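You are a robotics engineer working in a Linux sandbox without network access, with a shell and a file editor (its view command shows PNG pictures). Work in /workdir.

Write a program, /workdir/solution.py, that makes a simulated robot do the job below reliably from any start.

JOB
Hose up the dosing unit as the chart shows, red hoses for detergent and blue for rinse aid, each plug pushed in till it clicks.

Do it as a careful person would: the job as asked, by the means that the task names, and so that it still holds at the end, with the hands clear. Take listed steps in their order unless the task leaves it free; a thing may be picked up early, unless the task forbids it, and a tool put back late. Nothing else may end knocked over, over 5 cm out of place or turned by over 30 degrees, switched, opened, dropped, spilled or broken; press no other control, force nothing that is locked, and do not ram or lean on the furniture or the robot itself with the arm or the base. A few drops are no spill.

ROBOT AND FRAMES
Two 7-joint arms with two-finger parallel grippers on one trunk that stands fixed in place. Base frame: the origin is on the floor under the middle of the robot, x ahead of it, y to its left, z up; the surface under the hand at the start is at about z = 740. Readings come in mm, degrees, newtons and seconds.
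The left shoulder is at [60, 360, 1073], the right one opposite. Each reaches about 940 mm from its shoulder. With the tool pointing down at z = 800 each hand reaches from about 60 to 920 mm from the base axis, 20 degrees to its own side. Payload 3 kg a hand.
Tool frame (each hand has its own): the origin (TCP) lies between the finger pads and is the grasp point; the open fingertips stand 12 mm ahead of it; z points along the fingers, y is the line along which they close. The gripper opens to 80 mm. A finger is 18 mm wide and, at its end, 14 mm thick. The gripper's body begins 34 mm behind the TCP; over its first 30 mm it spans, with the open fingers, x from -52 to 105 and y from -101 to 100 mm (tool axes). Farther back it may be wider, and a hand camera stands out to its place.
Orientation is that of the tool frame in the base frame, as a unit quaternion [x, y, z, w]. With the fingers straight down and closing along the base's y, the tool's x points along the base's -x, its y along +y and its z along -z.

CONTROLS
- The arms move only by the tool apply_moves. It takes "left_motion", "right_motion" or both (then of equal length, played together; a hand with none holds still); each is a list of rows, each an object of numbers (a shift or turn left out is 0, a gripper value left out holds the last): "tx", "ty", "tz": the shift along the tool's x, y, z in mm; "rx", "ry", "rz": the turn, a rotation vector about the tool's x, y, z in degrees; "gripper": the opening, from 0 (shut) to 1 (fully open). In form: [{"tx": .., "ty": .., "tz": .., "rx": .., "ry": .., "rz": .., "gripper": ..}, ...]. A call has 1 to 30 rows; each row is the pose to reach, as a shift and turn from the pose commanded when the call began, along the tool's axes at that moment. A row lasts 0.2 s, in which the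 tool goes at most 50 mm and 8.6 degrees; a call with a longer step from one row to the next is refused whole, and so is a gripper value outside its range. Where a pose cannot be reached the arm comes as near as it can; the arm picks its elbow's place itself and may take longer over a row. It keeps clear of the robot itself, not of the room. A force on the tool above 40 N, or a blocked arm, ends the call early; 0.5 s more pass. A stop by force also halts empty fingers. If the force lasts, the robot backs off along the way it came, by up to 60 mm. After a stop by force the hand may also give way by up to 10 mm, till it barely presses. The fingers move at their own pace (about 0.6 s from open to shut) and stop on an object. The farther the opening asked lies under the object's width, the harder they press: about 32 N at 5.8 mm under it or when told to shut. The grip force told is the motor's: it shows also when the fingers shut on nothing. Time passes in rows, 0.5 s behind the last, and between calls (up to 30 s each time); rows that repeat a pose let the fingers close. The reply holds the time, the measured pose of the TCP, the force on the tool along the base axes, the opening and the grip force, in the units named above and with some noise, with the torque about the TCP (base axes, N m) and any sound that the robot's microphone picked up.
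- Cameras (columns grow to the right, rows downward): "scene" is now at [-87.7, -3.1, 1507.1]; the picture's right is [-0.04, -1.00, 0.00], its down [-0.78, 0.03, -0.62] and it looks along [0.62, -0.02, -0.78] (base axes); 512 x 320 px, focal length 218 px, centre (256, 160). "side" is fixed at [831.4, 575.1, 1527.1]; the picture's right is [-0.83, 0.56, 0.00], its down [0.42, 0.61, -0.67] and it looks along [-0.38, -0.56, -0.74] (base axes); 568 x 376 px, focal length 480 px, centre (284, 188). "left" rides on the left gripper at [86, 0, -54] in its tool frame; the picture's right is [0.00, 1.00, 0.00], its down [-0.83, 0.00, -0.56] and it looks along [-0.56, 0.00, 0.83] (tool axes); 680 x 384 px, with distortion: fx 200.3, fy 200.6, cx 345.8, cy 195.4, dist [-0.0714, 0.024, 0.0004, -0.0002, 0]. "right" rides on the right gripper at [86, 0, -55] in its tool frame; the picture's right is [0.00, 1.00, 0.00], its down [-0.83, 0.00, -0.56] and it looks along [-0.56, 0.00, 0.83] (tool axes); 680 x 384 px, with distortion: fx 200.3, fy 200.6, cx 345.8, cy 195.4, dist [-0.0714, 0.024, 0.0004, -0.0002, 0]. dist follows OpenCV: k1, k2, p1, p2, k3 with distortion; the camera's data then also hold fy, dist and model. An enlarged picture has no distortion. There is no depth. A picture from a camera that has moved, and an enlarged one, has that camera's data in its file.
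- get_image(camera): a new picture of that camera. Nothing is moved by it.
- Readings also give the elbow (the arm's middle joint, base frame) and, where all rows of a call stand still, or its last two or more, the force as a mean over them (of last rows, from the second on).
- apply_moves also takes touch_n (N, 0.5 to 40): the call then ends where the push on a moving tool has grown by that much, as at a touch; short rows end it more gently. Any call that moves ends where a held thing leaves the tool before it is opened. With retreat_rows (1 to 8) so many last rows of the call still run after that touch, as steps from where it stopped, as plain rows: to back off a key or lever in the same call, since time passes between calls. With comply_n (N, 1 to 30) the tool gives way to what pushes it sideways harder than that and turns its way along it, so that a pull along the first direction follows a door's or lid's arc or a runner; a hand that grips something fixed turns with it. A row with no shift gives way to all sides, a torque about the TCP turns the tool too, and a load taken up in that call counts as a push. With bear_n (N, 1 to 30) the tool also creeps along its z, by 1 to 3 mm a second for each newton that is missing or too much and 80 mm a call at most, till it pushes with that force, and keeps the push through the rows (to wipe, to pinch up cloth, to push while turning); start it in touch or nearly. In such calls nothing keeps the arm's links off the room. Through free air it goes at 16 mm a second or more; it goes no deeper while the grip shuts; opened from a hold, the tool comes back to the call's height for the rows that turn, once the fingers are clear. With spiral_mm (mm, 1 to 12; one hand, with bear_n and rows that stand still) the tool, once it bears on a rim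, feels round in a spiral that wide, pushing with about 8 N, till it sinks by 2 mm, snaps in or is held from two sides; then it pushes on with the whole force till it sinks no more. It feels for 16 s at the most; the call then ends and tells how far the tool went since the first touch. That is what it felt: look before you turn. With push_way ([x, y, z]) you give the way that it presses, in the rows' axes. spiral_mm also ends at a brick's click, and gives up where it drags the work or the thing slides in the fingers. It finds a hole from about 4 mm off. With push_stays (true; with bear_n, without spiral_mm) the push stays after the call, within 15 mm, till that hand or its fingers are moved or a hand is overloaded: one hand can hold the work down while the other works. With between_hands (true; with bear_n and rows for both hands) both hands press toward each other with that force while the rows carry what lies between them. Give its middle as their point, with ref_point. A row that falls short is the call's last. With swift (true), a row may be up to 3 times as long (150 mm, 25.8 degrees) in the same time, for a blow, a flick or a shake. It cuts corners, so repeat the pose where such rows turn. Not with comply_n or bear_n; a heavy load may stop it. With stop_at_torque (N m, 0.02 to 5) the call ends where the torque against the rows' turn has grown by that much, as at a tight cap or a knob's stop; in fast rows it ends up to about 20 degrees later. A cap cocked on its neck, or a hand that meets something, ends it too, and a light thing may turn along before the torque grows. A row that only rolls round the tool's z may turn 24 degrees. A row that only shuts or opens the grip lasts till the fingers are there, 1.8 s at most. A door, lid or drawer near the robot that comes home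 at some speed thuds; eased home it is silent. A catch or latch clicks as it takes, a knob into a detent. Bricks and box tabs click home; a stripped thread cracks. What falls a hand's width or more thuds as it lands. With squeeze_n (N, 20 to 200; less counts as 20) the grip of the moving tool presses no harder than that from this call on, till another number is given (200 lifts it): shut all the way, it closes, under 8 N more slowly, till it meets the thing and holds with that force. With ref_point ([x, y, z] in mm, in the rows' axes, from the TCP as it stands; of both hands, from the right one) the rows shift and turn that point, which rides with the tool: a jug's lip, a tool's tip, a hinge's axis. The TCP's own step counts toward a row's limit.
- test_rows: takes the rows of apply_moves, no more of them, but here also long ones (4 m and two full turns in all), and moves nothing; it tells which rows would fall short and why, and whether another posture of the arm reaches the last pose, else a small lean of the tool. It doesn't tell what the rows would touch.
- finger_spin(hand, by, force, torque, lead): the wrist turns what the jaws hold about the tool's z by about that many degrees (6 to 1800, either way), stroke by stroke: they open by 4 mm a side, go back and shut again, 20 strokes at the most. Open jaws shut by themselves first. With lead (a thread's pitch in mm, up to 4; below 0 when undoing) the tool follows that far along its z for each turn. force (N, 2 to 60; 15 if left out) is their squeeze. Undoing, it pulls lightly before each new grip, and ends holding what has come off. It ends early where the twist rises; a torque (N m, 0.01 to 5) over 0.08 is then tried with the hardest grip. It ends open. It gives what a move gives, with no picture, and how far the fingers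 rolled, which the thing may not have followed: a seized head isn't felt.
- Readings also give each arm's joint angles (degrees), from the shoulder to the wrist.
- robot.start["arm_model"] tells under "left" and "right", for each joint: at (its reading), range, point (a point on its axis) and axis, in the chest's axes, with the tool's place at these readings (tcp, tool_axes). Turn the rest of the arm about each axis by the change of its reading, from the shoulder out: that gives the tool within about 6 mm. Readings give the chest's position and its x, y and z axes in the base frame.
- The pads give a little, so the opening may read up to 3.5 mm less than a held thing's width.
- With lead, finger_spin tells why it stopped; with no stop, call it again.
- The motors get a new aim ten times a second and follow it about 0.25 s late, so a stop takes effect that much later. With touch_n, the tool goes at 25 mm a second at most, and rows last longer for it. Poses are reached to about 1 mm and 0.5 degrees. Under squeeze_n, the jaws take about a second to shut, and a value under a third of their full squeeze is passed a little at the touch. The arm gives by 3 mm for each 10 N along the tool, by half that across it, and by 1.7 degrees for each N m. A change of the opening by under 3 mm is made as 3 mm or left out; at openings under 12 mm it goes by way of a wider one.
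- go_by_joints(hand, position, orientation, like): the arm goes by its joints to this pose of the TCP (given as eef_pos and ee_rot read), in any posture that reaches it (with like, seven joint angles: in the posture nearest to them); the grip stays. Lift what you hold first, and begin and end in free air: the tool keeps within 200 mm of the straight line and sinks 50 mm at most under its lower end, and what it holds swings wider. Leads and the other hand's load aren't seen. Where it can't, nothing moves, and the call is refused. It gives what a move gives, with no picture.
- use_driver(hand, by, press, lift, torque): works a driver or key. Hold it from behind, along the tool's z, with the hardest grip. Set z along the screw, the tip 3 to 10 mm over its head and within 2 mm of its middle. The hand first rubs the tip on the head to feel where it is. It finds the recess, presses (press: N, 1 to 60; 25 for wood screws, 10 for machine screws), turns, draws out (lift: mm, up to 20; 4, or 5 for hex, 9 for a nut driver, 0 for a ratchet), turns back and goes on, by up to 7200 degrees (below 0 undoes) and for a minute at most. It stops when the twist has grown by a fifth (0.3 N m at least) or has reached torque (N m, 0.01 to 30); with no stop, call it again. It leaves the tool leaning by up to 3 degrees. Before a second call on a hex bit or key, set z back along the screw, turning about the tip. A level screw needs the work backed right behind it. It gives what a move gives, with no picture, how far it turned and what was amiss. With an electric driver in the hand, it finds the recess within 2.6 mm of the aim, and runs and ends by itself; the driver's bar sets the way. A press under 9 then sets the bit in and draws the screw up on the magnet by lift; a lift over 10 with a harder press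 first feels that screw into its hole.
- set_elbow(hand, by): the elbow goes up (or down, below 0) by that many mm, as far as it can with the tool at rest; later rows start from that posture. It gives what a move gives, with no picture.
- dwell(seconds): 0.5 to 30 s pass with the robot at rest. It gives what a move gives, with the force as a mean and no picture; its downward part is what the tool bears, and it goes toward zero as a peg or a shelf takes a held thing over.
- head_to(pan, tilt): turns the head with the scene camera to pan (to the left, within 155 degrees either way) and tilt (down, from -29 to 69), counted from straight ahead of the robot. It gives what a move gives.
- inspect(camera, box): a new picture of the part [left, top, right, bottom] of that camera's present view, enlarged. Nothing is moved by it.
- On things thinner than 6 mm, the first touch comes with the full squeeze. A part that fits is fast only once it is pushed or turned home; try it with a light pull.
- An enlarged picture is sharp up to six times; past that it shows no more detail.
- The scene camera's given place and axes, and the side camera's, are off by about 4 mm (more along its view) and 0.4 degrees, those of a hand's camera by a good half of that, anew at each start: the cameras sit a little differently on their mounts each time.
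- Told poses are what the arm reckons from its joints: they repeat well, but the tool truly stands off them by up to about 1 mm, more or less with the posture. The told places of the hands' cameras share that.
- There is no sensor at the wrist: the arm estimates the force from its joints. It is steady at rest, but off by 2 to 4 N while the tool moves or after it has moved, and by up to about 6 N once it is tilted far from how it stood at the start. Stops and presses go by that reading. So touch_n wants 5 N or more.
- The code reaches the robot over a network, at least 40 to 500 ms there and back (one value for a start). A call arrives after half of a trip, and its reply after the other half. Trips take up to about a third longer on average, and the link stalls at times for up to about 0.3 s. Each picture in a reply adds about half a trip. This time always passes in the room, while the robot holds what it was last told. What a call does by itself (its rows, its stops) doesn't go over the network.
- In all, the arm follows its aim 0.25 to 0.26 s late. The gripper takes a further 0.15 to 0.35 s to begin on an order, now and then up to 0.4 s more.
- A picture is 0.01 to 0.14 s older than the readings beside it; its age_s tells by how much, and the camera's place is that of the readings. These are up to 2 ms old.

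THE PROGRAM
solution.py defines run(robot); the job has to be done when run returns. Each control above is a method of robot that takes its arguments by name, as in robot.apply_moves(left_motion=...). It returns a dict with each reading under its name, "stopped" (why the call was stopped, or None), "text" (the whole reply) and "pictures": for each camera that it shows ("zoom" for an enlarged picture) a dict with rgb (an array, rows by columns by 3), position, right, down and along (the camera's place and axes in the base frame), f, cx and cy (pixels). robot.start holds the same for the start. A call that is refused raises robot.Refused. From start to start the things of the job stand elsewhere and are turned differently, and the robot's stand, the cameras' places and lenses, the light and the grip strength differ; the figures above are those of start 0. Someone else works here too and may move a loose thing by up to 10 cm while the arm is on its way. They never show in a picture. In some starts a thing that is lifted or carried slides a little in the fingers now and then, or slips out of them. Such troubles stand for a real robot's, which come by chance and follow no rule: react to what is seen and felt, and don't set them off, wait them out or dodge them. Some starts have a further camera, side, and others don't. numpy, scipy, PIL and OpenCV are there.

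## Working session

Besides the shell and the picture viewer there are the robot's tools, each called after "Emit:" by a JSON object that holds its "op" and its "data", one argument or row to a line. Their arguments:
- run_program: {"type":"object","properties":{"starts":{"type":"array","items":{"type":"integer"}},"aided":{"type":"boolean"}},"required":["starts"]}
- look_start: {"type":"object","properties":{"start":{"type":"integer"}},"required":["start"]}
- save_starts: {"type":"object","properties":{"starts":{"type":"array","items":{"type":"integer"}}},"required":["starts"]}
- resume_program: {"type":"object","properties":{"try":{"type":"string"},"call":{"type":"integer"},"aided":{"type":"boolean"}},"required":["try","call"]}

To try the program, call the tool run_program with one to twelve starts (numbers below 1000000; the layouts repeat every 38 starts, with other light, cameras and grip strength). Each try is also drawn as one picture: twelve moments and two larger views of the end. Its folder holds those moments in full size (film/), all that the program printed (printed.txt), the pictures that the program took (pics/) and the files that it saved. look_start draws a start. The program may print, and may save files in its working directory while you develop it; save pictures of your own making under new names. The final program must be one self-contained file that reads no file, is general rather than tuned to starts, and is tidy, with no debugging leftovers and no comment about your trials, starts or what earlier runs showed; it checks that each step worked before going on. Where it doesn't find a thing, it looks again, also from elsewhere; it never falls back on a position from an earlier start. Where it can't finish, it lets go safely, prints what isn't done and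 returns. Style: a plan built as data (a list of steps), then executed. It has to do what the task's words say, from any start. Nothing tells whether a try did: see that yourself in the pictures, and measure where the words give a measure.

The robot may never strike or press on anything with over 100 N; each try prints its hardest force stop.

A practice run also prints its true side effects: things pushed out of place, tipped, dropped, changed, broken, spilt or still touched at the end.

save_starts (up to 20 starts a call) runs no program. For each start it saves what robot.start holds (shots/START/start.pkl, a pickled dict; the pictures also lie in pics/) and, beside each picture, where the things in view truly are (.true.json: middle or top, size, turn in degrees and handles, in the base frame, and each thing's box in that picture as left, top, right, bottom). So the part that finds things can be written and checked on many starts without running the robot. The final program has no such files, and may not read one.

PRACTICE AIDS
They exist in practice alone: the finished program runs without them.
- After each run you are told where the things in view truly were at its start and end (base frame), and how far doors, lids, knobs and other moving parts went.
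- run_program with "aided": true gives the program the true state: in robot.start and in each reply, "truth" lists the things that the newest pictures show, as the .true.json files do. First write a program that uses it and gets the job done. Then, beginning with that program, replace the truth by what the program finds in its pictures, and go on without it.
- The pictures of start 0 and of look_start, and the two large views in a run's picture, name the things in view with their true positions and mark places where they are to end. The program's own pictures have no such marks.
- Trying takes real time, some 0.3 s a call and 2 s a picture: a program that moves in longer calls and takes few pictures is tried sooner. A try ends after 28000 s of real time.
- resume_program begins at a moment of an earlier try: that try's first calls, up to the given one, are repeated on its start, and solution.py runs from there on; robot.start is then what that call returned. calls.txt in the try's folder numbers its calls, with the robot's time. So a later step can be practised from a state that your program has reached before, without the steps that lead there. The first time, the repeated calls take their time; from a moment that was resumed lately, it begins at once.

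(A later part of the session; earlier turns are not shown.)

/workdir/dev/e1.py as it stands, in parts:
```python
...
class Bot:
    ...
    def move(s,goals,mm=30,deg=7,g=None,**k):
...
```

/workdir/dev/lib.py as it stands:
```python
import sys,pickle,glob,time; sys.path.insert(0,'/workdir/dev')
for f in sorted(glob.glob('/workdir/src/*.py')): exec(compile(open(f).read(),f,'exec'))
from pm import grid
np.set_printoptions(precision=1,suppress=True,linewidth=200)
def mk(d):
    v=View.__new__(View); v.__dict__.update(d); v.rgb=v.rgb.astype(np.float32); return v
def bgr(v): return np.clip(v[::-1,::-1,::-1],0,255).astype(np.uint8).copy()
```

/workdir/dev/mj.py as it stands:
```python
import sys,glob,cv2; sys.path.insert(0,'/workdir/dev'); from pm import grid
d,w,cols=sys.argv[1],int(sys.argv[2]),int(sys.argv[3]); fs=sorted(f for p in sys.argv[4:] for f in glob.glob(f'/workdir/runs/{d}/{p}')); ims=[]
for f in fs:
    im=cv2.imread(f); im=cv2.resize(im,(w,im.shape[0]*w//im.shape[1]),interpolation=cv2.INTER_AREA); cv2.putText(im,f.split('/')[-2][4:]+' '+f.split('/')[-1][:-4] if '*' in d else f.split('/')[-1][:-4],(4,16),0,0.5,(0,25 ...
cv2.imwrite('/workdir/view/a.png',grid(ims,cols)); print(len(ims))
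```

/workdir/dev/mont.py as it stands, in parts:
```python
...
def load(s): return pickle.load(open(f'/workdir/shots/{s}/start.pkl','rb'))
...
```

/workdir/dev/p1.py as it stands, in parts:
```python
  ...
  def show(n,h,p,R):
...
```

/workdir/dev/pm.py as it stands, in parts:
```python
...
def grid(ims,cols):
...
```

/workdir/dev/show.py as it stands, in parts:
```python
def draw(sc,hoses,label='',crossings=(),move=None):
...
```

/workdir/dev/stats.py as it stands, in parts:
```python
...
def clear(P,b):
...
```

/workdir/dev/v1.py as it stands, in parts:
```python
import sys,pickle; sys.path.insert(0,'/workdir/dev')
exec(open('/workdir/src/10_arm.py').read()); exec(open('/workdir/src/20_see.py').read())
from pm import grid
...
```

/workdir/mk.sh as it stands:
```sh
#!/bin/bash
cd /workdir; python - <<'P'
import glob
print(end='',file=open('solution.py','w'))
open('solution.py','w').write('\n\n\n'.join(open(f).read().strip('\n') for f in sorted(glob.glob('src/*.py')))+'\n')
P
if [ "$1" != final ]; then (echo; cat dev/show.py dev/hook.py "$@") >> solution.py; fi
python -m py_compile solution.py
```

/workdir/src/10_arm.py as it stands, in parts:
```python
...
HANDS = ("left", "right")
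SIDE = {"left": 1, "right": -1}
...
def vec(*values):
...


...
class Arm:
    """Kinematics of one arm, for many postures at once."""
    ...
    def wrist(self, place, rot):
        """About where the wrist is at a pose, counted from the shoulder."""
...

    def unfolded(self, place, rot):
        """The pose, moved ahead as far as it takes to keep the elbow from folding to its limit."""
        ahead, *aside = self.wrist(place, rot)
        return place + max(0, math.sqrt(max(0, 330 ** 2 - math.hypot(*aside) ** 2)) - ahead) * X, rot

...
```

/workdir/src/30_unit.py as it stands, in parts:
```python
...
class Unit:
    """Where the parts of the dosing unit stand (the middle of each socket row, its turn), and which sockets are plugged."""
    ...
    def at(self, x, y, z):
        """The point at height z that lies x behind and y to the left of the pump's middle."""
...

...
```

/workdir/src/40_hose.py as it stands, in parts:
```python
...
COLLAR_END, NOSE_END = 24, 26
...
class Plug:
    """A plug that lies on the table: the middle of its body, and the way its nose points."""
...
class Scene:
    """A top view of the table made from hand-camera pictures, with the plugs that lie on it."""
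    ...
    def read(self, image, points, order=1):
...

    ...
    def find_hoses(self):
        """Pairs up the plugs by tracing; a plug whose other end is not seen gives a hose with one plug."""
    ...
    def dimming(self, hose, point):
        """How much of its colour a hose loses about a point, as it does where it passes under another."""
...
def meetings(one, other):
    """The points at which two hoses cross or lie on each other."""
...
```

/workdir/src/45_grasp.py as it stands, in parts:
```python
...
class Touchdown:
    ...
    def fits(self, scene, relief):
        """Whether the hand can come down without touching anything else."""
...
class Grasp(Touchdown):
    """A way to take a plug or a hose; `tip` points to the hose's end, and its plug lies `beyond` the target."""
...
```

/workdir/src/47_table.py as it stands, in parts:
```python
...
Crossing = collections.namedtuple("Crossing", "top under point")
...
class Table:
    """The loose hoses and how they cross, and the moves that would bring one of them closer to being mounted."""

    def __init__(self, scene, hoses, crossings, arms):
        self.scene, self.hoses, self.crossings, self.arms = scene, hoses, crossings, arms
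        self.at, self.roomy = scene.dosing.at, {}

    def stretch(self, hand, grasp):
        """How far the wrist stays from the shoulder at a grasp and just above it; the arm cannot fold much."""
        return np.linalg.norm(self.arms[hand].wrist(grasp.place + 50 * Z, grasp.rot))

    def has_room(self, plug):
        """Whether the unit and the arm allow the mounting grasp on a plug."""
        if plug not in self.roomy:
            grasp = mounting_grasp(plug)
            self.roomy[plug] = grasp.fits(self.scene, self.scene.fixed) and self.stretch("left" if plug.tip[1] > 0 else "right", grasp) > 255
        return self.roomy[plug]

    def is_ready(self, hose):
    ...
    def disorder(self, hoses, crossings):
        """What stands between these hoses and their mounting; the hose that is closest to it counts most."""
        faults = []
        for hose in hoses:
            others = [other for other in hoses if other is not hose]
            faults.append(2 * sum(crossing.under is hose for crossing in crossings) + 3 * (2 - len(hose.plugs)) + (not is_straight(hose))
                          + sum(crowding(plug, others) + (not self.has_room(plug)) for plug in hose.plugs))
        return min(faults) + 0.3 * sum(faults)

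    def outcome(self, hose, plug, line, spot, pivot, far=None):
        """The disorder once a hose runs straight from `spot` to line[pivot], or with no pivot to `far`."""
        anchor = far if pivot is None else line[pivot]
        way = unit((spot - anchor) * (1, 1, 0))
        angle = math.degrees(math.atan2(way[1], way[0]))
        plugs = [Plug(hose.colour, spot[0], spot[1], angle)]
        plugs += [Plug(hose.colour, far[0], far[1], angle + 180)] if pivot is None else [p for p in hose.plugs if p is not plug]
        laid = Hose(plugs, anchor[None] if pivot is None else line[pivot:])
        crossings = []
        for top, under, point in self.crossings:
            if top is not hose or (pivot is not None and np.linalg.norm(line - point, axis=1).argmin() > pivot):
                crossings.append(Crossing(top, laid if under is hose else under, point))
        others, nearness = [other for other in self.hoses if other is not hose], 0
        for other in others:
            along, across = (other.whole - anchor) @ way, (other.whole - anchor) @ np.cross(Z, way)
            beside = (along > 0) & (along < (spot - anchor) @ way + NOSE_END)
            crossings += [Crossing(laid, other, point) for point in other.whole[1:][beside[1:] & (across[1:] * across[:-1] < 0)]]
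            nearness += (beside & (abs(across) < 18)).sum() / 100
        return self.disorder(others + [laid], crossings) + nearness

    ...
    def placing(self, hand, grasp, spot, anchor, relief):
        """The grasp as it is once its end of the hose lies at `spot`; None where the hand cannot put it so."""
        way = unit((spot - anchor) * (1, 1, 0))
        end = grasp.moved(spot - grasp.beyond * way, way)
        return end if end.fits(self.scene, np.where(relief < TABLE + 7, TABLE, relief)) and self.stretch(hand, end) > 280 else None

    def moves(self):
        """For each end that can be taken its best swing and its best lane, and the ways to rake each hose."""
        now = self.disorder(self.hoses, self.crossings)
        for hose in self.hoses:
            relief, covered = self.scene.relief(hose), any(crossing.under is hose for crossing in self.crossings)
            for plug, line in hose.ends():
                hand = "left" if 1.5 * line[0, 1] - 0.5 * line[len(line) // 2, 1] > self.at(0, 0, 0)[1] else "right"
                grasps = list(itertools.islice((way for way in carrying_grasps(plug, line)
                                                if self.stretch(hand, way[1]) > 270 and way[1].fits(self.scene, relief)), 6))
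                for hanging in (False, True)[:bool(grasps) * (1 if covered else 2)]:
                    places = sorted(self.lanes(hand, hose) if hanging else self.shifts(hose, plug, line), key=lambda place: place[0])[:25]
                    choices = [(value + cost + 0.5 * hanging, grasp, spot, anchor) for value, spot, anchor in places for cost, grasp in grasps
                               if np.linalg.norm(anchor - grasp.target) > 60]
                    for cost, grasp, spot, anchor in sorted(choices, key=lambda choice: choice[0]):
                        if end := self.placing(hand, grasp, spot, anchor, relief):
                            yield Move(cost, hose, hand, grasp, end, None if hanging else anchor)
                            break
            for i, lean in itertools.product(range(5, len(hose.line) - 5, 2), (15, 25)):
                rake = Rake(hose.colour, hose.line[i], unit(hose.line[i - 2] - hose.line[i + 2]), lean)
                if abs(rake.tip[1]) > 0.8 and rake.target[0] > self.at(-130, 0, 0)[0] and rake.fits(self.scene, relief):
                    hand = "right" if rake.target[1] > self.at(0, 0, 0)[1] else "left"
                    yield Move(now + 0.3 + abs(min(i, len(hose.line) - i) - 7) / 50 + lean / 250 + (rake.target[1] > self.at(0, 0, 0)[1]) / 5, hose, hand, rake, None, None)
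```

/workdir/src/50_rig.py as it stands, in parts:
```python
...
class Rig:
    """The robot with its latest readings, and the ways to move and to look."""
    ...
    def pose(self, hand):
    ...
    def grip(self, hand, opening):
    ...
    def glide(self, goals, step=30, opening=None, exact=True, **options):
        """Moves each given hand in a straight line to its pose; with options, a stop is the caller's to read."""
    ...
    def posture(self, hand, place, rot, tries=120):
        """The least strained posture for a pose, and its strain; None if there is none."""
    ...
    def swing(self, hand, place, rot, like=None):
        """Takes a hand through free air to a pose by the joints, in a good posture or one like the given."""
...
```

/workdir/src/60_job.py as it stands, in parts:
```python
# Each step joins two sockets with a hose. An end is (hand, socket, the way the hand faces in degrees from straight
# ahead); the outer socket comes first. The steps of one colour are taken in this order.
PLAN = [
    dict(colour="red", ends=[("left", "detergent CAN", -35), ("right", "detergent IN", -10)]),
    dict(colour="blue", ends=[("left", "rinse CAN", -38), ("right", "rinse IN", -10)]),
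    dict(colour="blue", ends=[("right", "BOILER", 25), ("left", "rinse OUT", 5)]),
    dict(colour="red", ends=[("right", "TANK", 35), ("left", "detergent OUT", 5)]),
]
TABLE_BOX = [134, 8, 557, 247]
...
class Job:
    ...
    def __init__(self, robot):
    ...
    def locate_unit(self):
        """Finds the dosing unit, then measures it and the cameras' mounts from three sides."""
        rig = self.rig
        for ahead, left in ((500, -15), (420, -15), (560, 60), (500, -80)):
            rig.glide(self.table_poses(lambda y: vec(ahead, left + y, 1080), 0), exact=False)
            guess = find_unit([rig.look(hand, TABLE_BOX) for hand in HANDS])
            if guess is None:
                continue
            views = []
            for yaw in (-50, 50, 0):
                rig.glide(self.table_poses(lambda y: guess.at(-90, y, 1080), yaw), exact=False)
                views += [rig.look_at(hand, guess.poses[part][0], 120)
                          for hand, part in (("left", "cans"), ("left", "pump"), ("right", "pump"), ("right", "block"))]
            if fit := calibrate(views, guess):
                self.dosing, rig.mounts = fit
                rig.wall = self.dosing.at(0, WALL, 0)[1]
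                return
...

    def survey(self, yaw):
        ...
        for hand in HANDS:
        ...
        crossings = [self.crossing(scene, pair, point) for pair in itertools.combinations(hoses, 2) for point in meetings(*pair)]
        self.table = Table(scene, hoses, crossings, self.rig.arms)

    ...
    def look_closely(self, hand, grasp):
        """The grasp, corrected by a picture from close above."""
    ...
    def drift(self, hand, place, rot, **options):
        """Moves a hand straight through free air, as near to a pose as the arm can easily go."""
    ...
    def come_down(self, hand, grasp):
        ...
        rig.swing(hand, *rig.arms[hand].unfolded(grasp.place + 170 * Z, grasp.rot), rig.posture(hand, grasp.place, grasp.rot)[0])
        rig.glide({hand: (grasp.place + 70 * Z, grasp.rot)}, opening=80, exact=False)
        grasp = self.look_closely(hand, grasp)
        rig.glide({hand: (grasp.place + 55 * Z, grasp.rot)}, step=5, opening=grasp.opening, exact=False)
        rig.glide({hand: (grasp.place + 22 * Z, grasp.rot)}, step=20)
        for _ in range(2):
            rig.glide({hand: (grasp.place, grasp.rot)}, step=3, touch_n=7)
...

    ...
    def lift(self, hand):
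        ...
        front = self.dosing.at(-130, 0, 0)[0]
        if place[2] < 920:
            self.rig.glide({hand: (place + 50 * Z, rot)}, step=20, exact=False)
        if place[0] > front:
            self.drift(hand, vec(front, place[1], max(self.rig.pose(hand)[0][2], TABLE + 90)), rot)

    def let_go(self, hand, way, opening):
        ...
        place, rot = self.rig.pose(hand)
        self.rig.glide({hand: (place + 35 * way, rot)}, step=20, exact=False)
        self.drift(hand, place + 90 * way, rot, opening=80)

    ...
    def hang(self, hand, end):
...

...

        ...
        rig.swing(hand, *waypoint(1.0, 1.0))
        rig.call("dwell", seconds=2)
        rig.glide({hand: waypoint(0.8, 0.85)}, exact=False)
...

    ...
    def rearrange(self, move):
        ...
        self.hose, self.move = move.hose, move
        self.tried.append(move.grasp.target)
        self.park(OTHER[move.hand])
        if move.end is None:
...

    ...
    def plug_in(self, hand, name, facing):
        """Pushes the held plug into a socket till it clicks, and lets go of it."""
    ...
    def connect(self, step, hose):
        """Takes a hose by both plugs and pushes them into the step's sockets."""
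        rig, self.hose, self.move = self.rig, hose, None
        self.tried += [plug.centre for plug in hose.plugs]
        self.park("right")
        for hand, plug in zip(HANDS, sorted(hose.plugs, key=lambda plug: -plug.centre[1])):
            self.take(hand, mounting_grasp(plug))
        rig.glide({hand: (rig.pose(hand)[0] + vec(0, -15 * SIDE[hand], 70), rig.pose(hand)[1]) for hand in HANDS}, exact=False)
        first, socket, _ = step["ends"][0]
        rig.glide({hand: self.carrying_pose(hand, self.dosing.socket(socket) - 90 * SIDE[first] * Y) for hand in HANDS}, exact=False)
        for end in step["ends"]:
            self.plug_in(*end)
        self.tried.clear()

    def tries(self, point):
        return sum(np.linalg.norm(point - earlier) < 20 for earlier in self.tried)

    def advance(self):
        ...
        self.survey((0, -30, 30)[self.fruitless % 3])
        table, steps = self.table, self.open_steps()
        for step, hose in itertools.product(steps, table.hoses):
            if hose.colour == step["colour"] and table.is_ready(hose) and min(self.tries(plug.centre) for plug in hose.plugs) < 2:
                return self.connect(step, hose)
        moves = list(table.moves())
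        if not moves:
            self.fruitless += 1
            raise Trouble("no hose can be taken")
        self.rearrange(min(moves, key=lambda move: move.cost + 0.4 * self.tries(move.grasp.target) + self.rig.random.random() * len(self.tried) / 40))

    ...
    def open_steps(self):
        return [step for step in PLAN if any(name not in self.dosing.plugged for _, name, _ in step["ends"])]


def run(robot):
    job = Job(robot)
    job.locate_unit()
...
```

View /workdir/view/a.png

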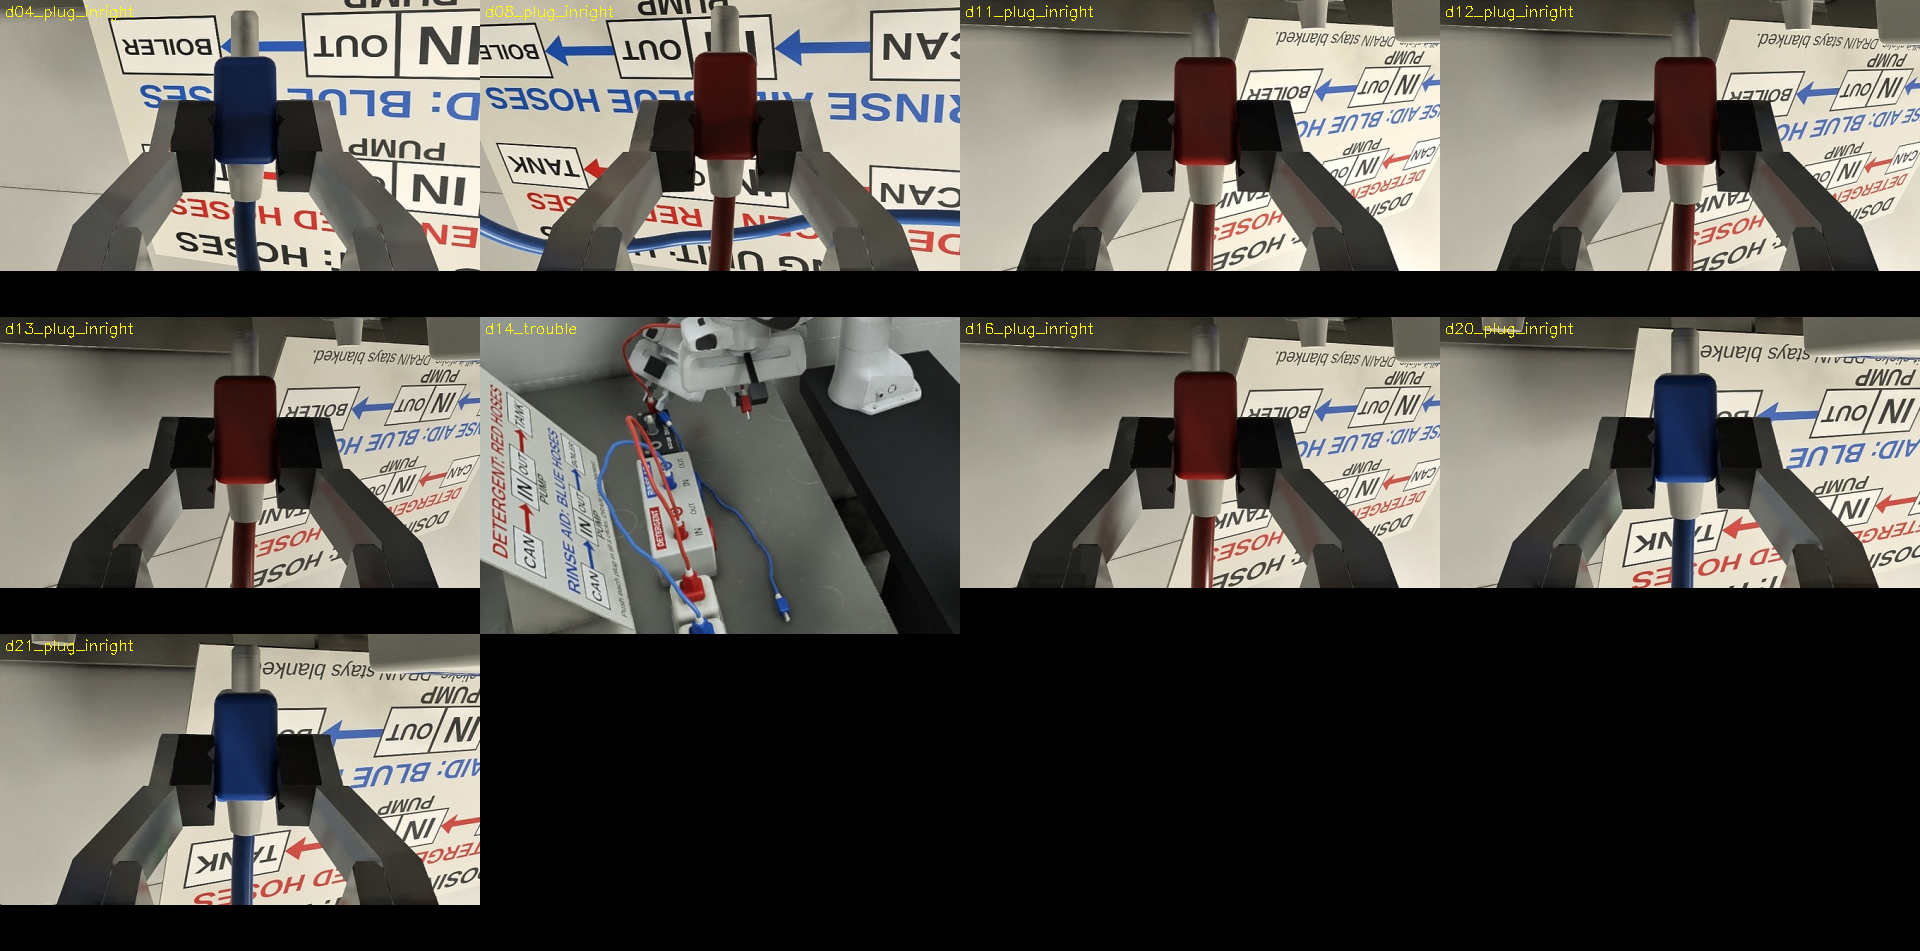

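```bash
cd /workdir && cat > dev/k2.py <<'E'
exec(open('dev/lib.py').read())
class R: start=pickle.load(open('shots/0/start.pkl','rb'))
rig=Rig(R); rig.wall=-610; rg=np.random.default_rng(1); out=collections.defaultdict(list)
for i in range(900):
    hand=HANDS[i%2]; p=Plug('red',rg.uniform(260,380),SIDE[hand]*rg.uniform(200,430),90*SIDE[hand]+rg.uniform(-25,25)); sl=(0,20,-20,43)[i//2%4]
    g=Grasp('red',p.centre,p.tip,17,sl,behind=10*(sl==43)); d=np.linalg.norm(rig.arms[hand].wrist(g.place+25*Z,g.rot))
    if d>370: continue
    q,s=rig.posture(hand,g.place+25*Z,g.rot,40)
    out[sl,int(d//15*15)].append((s,q[3] if q is not None else 180,abs(q[2]) if q is not None else 180))
for k in sorted(out): a=np.array(out[k]); print(k,len(a),'strain med/max %.1f %.1f'%(np.median(a[:,0]),a[:,0].max()),'q4 %d q3 %d'%(a[:,1].max(),a[:,2].max()))
E
python dev/k2.py
```

```text
(-20, 210) 8 strain med/max 3.2 495.1 q4 169 q3 58
(-20, 225) 9 strain med/max 2.9 117.4 q4 169 q3 149
(-20, 240) 22 strain med/max 2.4 1017.3 q4 169 q3 156
(-20, 255) 36 strain med/max 2.4 1491.6 q4 170 q3 116
(-20, 270) 33 strain med/max 1.7 757.3 q4 169 q3 65
(-20, 285) 31 strain med/max 1.5 2.5 q4 169 q3 116
(-20, 300) 30 strain med/max 1.4 2.6 q4 169 q3 112
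(-20, 315) 32 strain med/max 1.3 1.8 q4 167 q3 114
(-20, 330) 12 strain med/max 1.2 1.3 q4 164 q3 57
(-20, 345) 9 strain med/max 1.2 1.3 q4 163 q3 23
(-20, 360) 2 strain med/max 1.1 1.1 q4 160 q3 7
(0, 210) 3 strain med/max 3.0 3.1 q4 167 q3 15
(0, 225) 20 strain med/max 3.2 4.4 q4 170 q3 26
(0, 240) 28 strain med/max 2.6 4.8 q4 170 q3 54
(0, 255) 32 strain med/max 2.4 3.4 q4 169 q3 122
(0, 270) 33 strain med/max 2.3 5.6 q4 169 q3 125
(0, 285) 22 strain med/max 1.9 2.9 q4 167 q3 120
(0, 300) 35 strain med/max 1.7 3.0 q4 169 q3 120
(0, 315) 33 strain med/max 1.4 2.1 q4 168 q3 120
(0, 330) 17 strain med/max 1.4 2.0 q4 166 q3 116
(0, 345) 3 strain med/max 1.0 1.2 q4 158 q3 60
(20, 210) 4 strain med/max 4.4 inf q4 180 q3 180
(20, 225) 9 strain med/max 2.4 inf q4 180 q3 180
(20, 240) 8 strain med/max inf inf q4 180 q3 180
(20, 255) 27 strain med/max 3.1 inf q4 180 q3 180
(20, 270) 26 strain med/max 1.8 inf q4 180 q3 180
(20, 285) 31 strain med/max 1.5 2.3 q4 170 q3 104
(20, 300) 19 strain med/max 1.2 1.5 q4 169 q3 66
(20, 315) 37 strain med/max 0.9 1.4 q4 168 q3 73
(20, 330) 24 strain med/max 0.7 0.9 q4 166 q3 21
(20, 345) 13 strain med/max 0.6 0.7 q4 162 q3 14
(20, 360) 13 strain med/max 0.5 0.6 q4 161 q3 20
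(43, 225) 3 strain med/max 5.7 inf q4 180 q3 180
(43, 240) 4 strain med/max 6.5 6.9 q4 166 q3 159
(43, 255) 4 strain med/max 1.7 8.4 q4 169 q3 52
(43, 270) 11 strain med/max 1.7 inf q4 180 q3 180
(43, 285) 7 strain med/max 1.0 1.2 q4 168 q3 24
(43, 300) 13 strain med/max 0.8 1.1 q4 168 q3 30
(43, 315) 26 strain med/max 0.6 0.8 q4 166 q3 22
(43, 330) 22 strain med/max 0.5 0.6 q4 164 q3 20
(43, 345) 27 strain med/max 0.5 0.5 q4 162 q3 21
(43, 360) 15 strain med/max 0.5 0.5 q4 160 q3 20
```

```bash
cd /workdir && python dev/mj.py '015_start[12][65]' 480 4 'd*_top.jpg'
```

```text
24
```

View /workdir/view/a.png

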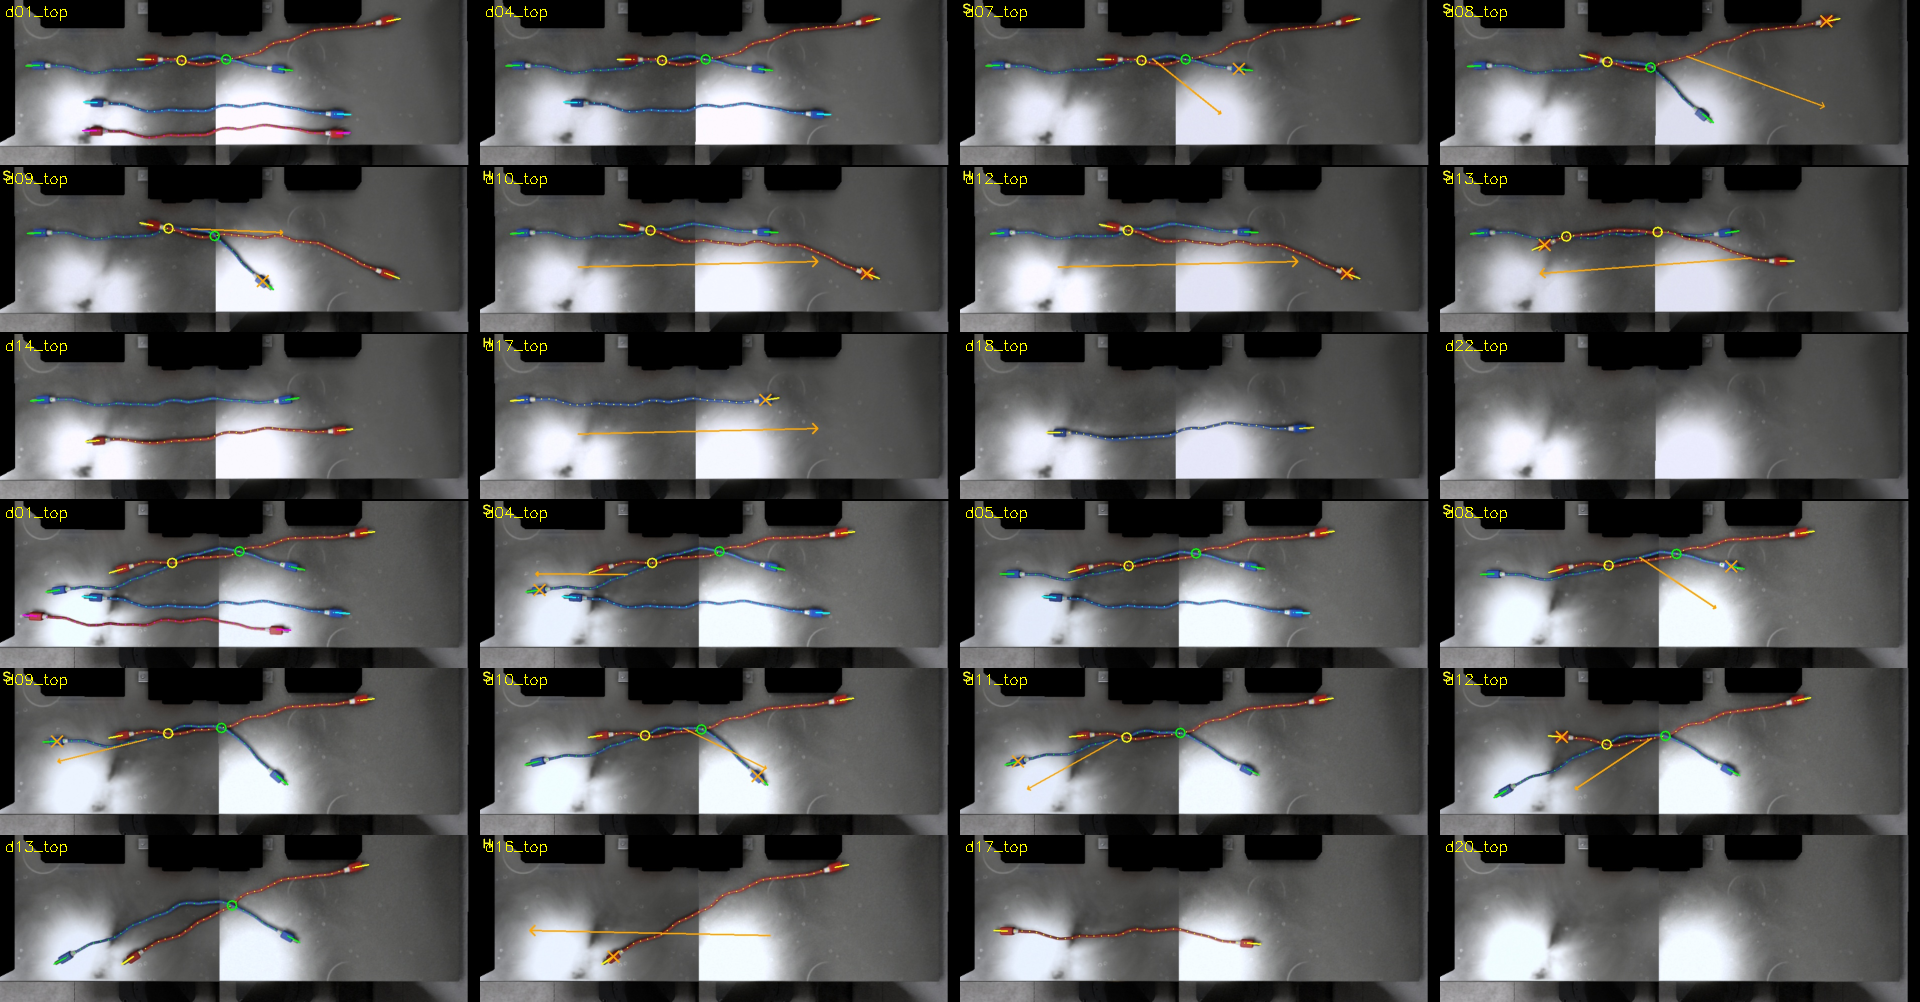

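```bash
cd /workdir && python - <<'E'
def sub(p,*pairs):
    s=open(p).read()
    for a,b in pairs:
        assert s.count(a)==1,(p,a,s.count(a)); s=s.replace(a,b)
    open(p,'w').write(s)
open('dev/sub.py','w').write('''def sub(p,*pairs):
    s=open('/workdir/'+p).read()
    for a,b in pairs:
        assert s.count(a)==1,(p,a,s.count(a)); s=s.replace(a,b)
    open('/workdir/'+p,'w').write(s)
''')
sub('src/10_arm.py',('330 ** 2','340 ** 2'))
sub('src/47_table.py',
('''    def __init__(self, scene, hoses, crossings, arms):
        self.scene, self.hoses, self.crossings, self.arms = scene, hoses, crossings, arms
        self.at, self.roomy = scene.dosing.at, {}
''','''    def __init__(self, scene, hoses, crossings, arms, wanted, tried):
        self.scene, self.hoses, self.crossings, self.arms = scene, hoses, crossings, arms
        self.wanted, self.tried = wanted, tried
        self.at, self.roomy = scene.dosing.at, {}

    def tries(self, point):
        """How often a hand has gone for this place since the last hose was taken up for mounting."""
        return sum(np.linalg.norm(point - earlier) < 20 for earlier in self.tried)
'''),
('grasp.place + 50 * Z, grasp.rot))','grasp.place + 25 * Z, grasp.rot))'),
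('''            self.roomy[plug] = grasp.fits(self.scene, self.scene.fixed) and self.stretch("left" if plug.tip[1] > 0 else "right", grasp) > 255
''','''            self.roomy[plug] = (self.stretch("left" if plug.tip[1] > 0 else "right", grasp) > 280 and self.tries(plug.centre) < 2
                                and grasp.fits(self.scene, self.scene.fixed))
'''),
('''the hose that is closest to it counts most."""''','''the best hose of a wanted colour counts most."""'''),
('''        return min(faults) + 0.3 * sum(faults)''','''        return min([fault for fault, hose in zip(faults, hoses) if hose.colour in self.wanted], default=0) + 0.3 * sum(faults)'''),
('''            beside = (along > 0) & (along < (spot - anchor) @ way + NOSE_END)
            crossings += [Crossing(laid, other, point) for point in other.whole[1:][beside[1:] & (across[1:] * across[:-1] < 0)]]
            nearness += (beside & (abs(across) < 18)).sum() / 100
''','''            for i in np.flatnonzero(across[1:] * across[:-1] < 0):
                if 0 < along[i] + (along[i + 1] - along[i]) * across[i] / (across[i] - across[i + 1]) < length:
                    crossings.append(Crossing(laid, other, other.whole[i]))
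            nearness += ((along > 0) & (along < length) & (abs(across) < 18)).sum() / 100
'''),
('''        others, nearness = [other for other in self.hoses if other is not hose], 0
''','''        others, length, nearness = [other for other in self.hoses if other is not hose], (spot - anchor) @ way + NOSE_END, 0
'''),
('self.stretch(hand, end) > 280','self.stretch(hand, end) > 310'),
('self.stretch(hand, way[1]) > 270','self.stretch(hand, way[1]) > 305'),
)
sub('src/60_job.py',
('''# ahead); the outer socket comes first. The steps of one colour are taken in this order.
PLAN = [
    dict(colour="red", ends=[("left", "detergent CAN", -35), ("right", "detergent IN", -10)]),
    dict(colour="blue", ends=[("left", "rinse CAN", -38), ("right", "rinse IN", -10)]),
    dict(colour="blue", ends=[("right", "BOILER", 25), ("left", "rinse OUT", 5)]),
    dict(colour="red", ends=[("right", "TANK", 35), ("left", "detergent OUT", 5)]),
]''','''# ahead); the outer socket comes first. A step waits for the sockets from which its plug would bar the hand.
PLAN = [
    dict(colour="red", waits_for=[], ends=[("left", "detergent CAN", -35), ("right", "detergent IN", -10)]),
    dict(colour="blue", waits_for=[], ends=[("right", "BOILER", 25), ("left", "rinse OUT", 5)]),
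    dict(colour="blue", waits_for=["detergent CAN"], ends=[("left", "rinse CAN", -38), ("right", "rinse IN", -10)]),
    dict(colour="red", waits_for=["BOILER"], ends=[("right", "TANK", 35), ("left", "detergent OUT", 5)]),
]'''),
('''        self.table = Table(scene, hoses, crossings, self.rig.arms)''','''        self.table = Table(scene, hoses, crossings, self.rig.arms, [step["colour"] for step in self.next_steps()], self.tried)'''),
('''        rig.glide({hand: (grasp.place + 70 * Z, grasp.rot)}, opening=80, exact=False)
        grasp = self.look_closely(hand, grasp)
        rig.glide({hand: (grasp.place + 55 * Z, grasp.rot)}, step=5, opening=grasp.opening, exact=False)
        rig.glide({hand: (grasp.place + 22 * Z, grasp.rot)}, step=20)
''','''        self.drift(hand, grasp.place + 70 * Z, grasp.rot, opening=80)
        grasp = self.look_closely(hand, grasp)
        self.drift(hand, grasp.place + 60 * Z, grasp.rot, step=3, opening=grasp.opening)
        rig.glide({hand: (grasp.place + 22 * Z, grasp.rot)}, step=20)
'''),
('''        rig = self.rig
        rig.swing(hand, *rig.arms[hand].unfolded(grasp.place + 170''','''        rig = self.rig
        self.tried.append(grasp.target)
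        rig.swing(hand, *rig.arms[hand].unfolded(grasp.place + 170'''),
('''        if place[2] < 920:
            self.rig.glide({hand: (place + 50 * Z, rot)}, step=20, exact=False)
''','''        if place[2] < 920:
            self.rig.glide({hand: (place + 25 * Z, rot)}, step=15, exact=False)
            self.drift(hand, place + 55 * Z, rot)
'''),
('''        self.rig.glide({hand: (place + 35 * way, rot)}, step=20, exact=False)''','''        self.rig.glide({hand: (place + 30 * way, rot)}, step=15, exact=False)'''),
('''        self.drift(hand, place + 90 * way, rot, opening=80)''','''        self.drift(hand, place + 100 * way, rot)
        self.rig.grip(hand, 80)'''),
('seconds=2)','seconds=5)'),
('''        self.tried.append(move.grasp.target)
''',''),
('''        self.tried += [plug.centre for plug in hose.plugs]
''',''),
('''        rig.glide({hand: (rig.pose(hand)[0] + vec(0, -15 * SIDE[hand], 70), rig.pose(hand)[1]) for hand in HANDS}, exact=False)
''','''        self.tried.clear()
        for rise in (25, 45):
            poses = {hand: (rig.pose(hand)[0] + rise * vec(0, -0.2 * SIDE[hand], 1), rig.pose(hand)[1]) for hand in HANDS}
            rig.glide({hand: rig.arms[hand].unfolded(*pose) if rise > 25 else pose for hand, pose in poses.items()}, exact=False)
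'''),
('''            self.plug_in(*end)
        self.tried.clear()

    def tries(self, point):
        return sum(np.linalg.norm(point - earlier) < 20 for earlier in self.tried)
''','''            self.plug_in(*end)
'''),
('''        table, steps = self.table, self.open_steps()
        for step, hose in itertools.product(steps, table.hoses):
            if hose.colour == step["colour"] and table.is_ready(hose) and min(self.tries(plug.centre) for plug in hose.plugs) < 2:
                return self.connect(step, hose)
        moves = list(table.moves())
''','''        table, moves = self.table, list(self.table.moves())
        fetches = [move for move in moves if len(move.hose.plugs) < 2 and move.end and move.pivot is None and not table.tries(move.grasp.target)]
        for step, hose in itertools.product(self.next_steps(), table.hoses):
            if hose.colour == step["colour"] and table.is_ready(hose) and not fetches:
                return self.connect(step, hose)
'''),
('''min(moves, key=lambda move: move.cost + 0.4 * self.tries(move.grasp.target) + self.rig.random.random() * len(self.tried) / 40))''',
 '''min(fetches or moves, key=lambda move: move.cost + 0.4 * table.tries(move.grasp.target) + self.rig.random.random() * len(self.tried) / 20))'''),
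('''for _, name, _ in step["ends"])]
''','''for _, name, _ in step["ends"])]

    def next_steps(self):
        return [step for step in self.open_steps() if self.dosing.plugged.issuperset(step["waits_for"])]
'''),
)
E
cat > dev/v6.py <<'E'
exec(open('dev/lib.py').read()); exec(open('dev/show.py').read())
st=pickle.load(open('shots/0/start.pkl','rb')); SH={h:Arm(st,h) for h in HANDS}; ims=[]
for f in sys.argv[1:]:
    vs,po,pl=pickle.load(open('runs/%s.pkl'%f,'rb'))
    vs=[mk(v) for v in vs]; u=Unit(po); u.plugged=pl; sc=Scene(vs,u,u.at(-345,-600,0),u.at(20,450,0),1.5); H=sc.find_hoses(); t=time.time(); C=[]; info=[]
    for a,b in itertools.combinations(H,2):
        for p in meetings(a,b):
            g=Scene(vs,u,p-45,p+45,0.6); da,db=g.dimming(a,p),g.dimming(b,p); C.append(Crossing(*((a,b) if da<db else (b,a)),p)); info.append('%.2f/%.2f'%(da,db))
    W=[s['colour'] for s in PLAN if any(n not in pl for _,n,_ in s['ends']) and pl.issuperset(s['waits_for'])]
    T=Table(sc,H,C,SH,W,[]); M=sorted(T.moves(),key=lambda m:m.cost)
    print(f,len(H),W,[int(T.is_ready(h)) for h in H],info,'now %.1f'%T.disorder(H,C),['%.1f%s'%(m.cost,'R' if m.end is None else 'H' if m.pivot is None else 'S') for m in M[:5]],M and (M[0].hand,getattr(M[0].grasp,'style','')))
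    ims.append(cv2.resize(draw(sc,H,f,C,M[0] if M else None),None,fx=.66,fy=.66,interpolation=cv2.INTER_AREA))
cv2.imwrite('view/a.png',grid(ims,3))
E
./mk.sh dev/x1.py; python dev/v6.py 015_start16/s07 015_start16/s08 015_start25/s08 015_start25/s09 015_start0/s19 015_start0/s22 015_start0/s23 015_start0/s28 015_start0/s37
```

```text
015_start16/s07 2 ['blue'] [0, 0] ['0.04/2.99', '2.30/0.03'] now 7.3 ['5.5S', '7.0S', '7.7R', '7.7R', '7.7R'] ('right', (0, 0, 1, 0, 0, 0))
015_start16/s08 2 ['blue'] [0, 0] ['2.29/0.21', '0.35/2.47'] now 5.4 ['5.1S', '5.5S', '6.0R', '6.0R', '6.0R'] ('right', (0, 0, 1, 0, 0, 0))
015_start25/s08 2 ['blue'] [0, 0] ['2.18/0.05', '0.04/2.11'] now 5.5 ['4.2S', '5.5S', '5.9R', '5.9R', '5.9R'] ('right', (0, 0, 1, 0, 0, 0))
015_start25/s09 2 ['blue'] [0, 0] ['2.17/0.05', '0.04/2.18'] now 5.4 ['4.2S', '5.5S', '5.8R', '5.8R', '5.8R'] ('left', (0, 0, -1, 0, 0, 0))
015_start0/s19 3 ['red', 'blue'] [0, 1, 0] ['0.03/2.20', '2.01/0.05', '0.04/2.16', '2.04/0.05'] now 3.8 ['3.5S', '3.7S', '3.7S', '4.1S', '4.1R'] ('right', (0, 0, 1, 0, 0, 0))
015_start0/s22 3 ['red', 'blue'] [1, 0, 0] ['2.29/0.00', '0.08/2.11', '2.08/0.05', '0.12/2.68'] now 4.0 ['3.8S', '4.0S', '4.0S', '4.1S', '4.4R'] ('right', (0, 0, 1, 0, 6, 0))
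015_start0/s23 3 ['red', 'blue'] [0, 1, 0] ['2.37/0.05', '0.02/2.25'] now 3.3 ['3.3S', '3.4S', '3.4S', '3.9R', '3.9H'] ('left', (0, 0, 1, 0, 0, 0))
015_start0/s28 3 ['red', 'blue'] [0, 0, 0] ['0.04/2.12', '3.23/0.10'] now 4.8 ['3.1S', '3.2S', '3.9H', '3.9H', '4.8S'] ('left', (0, 0, 1, 0, 0, 0))
015_start0/s37 2 ['blue'] [0, 0] ['0.05/0.70', '82.87/0.04', '0.03/2.34'] now 7.7 ['3.7S', '5.0S', '7.7S'] ('right', (0, 0, 1, 0, 0, 0))
```

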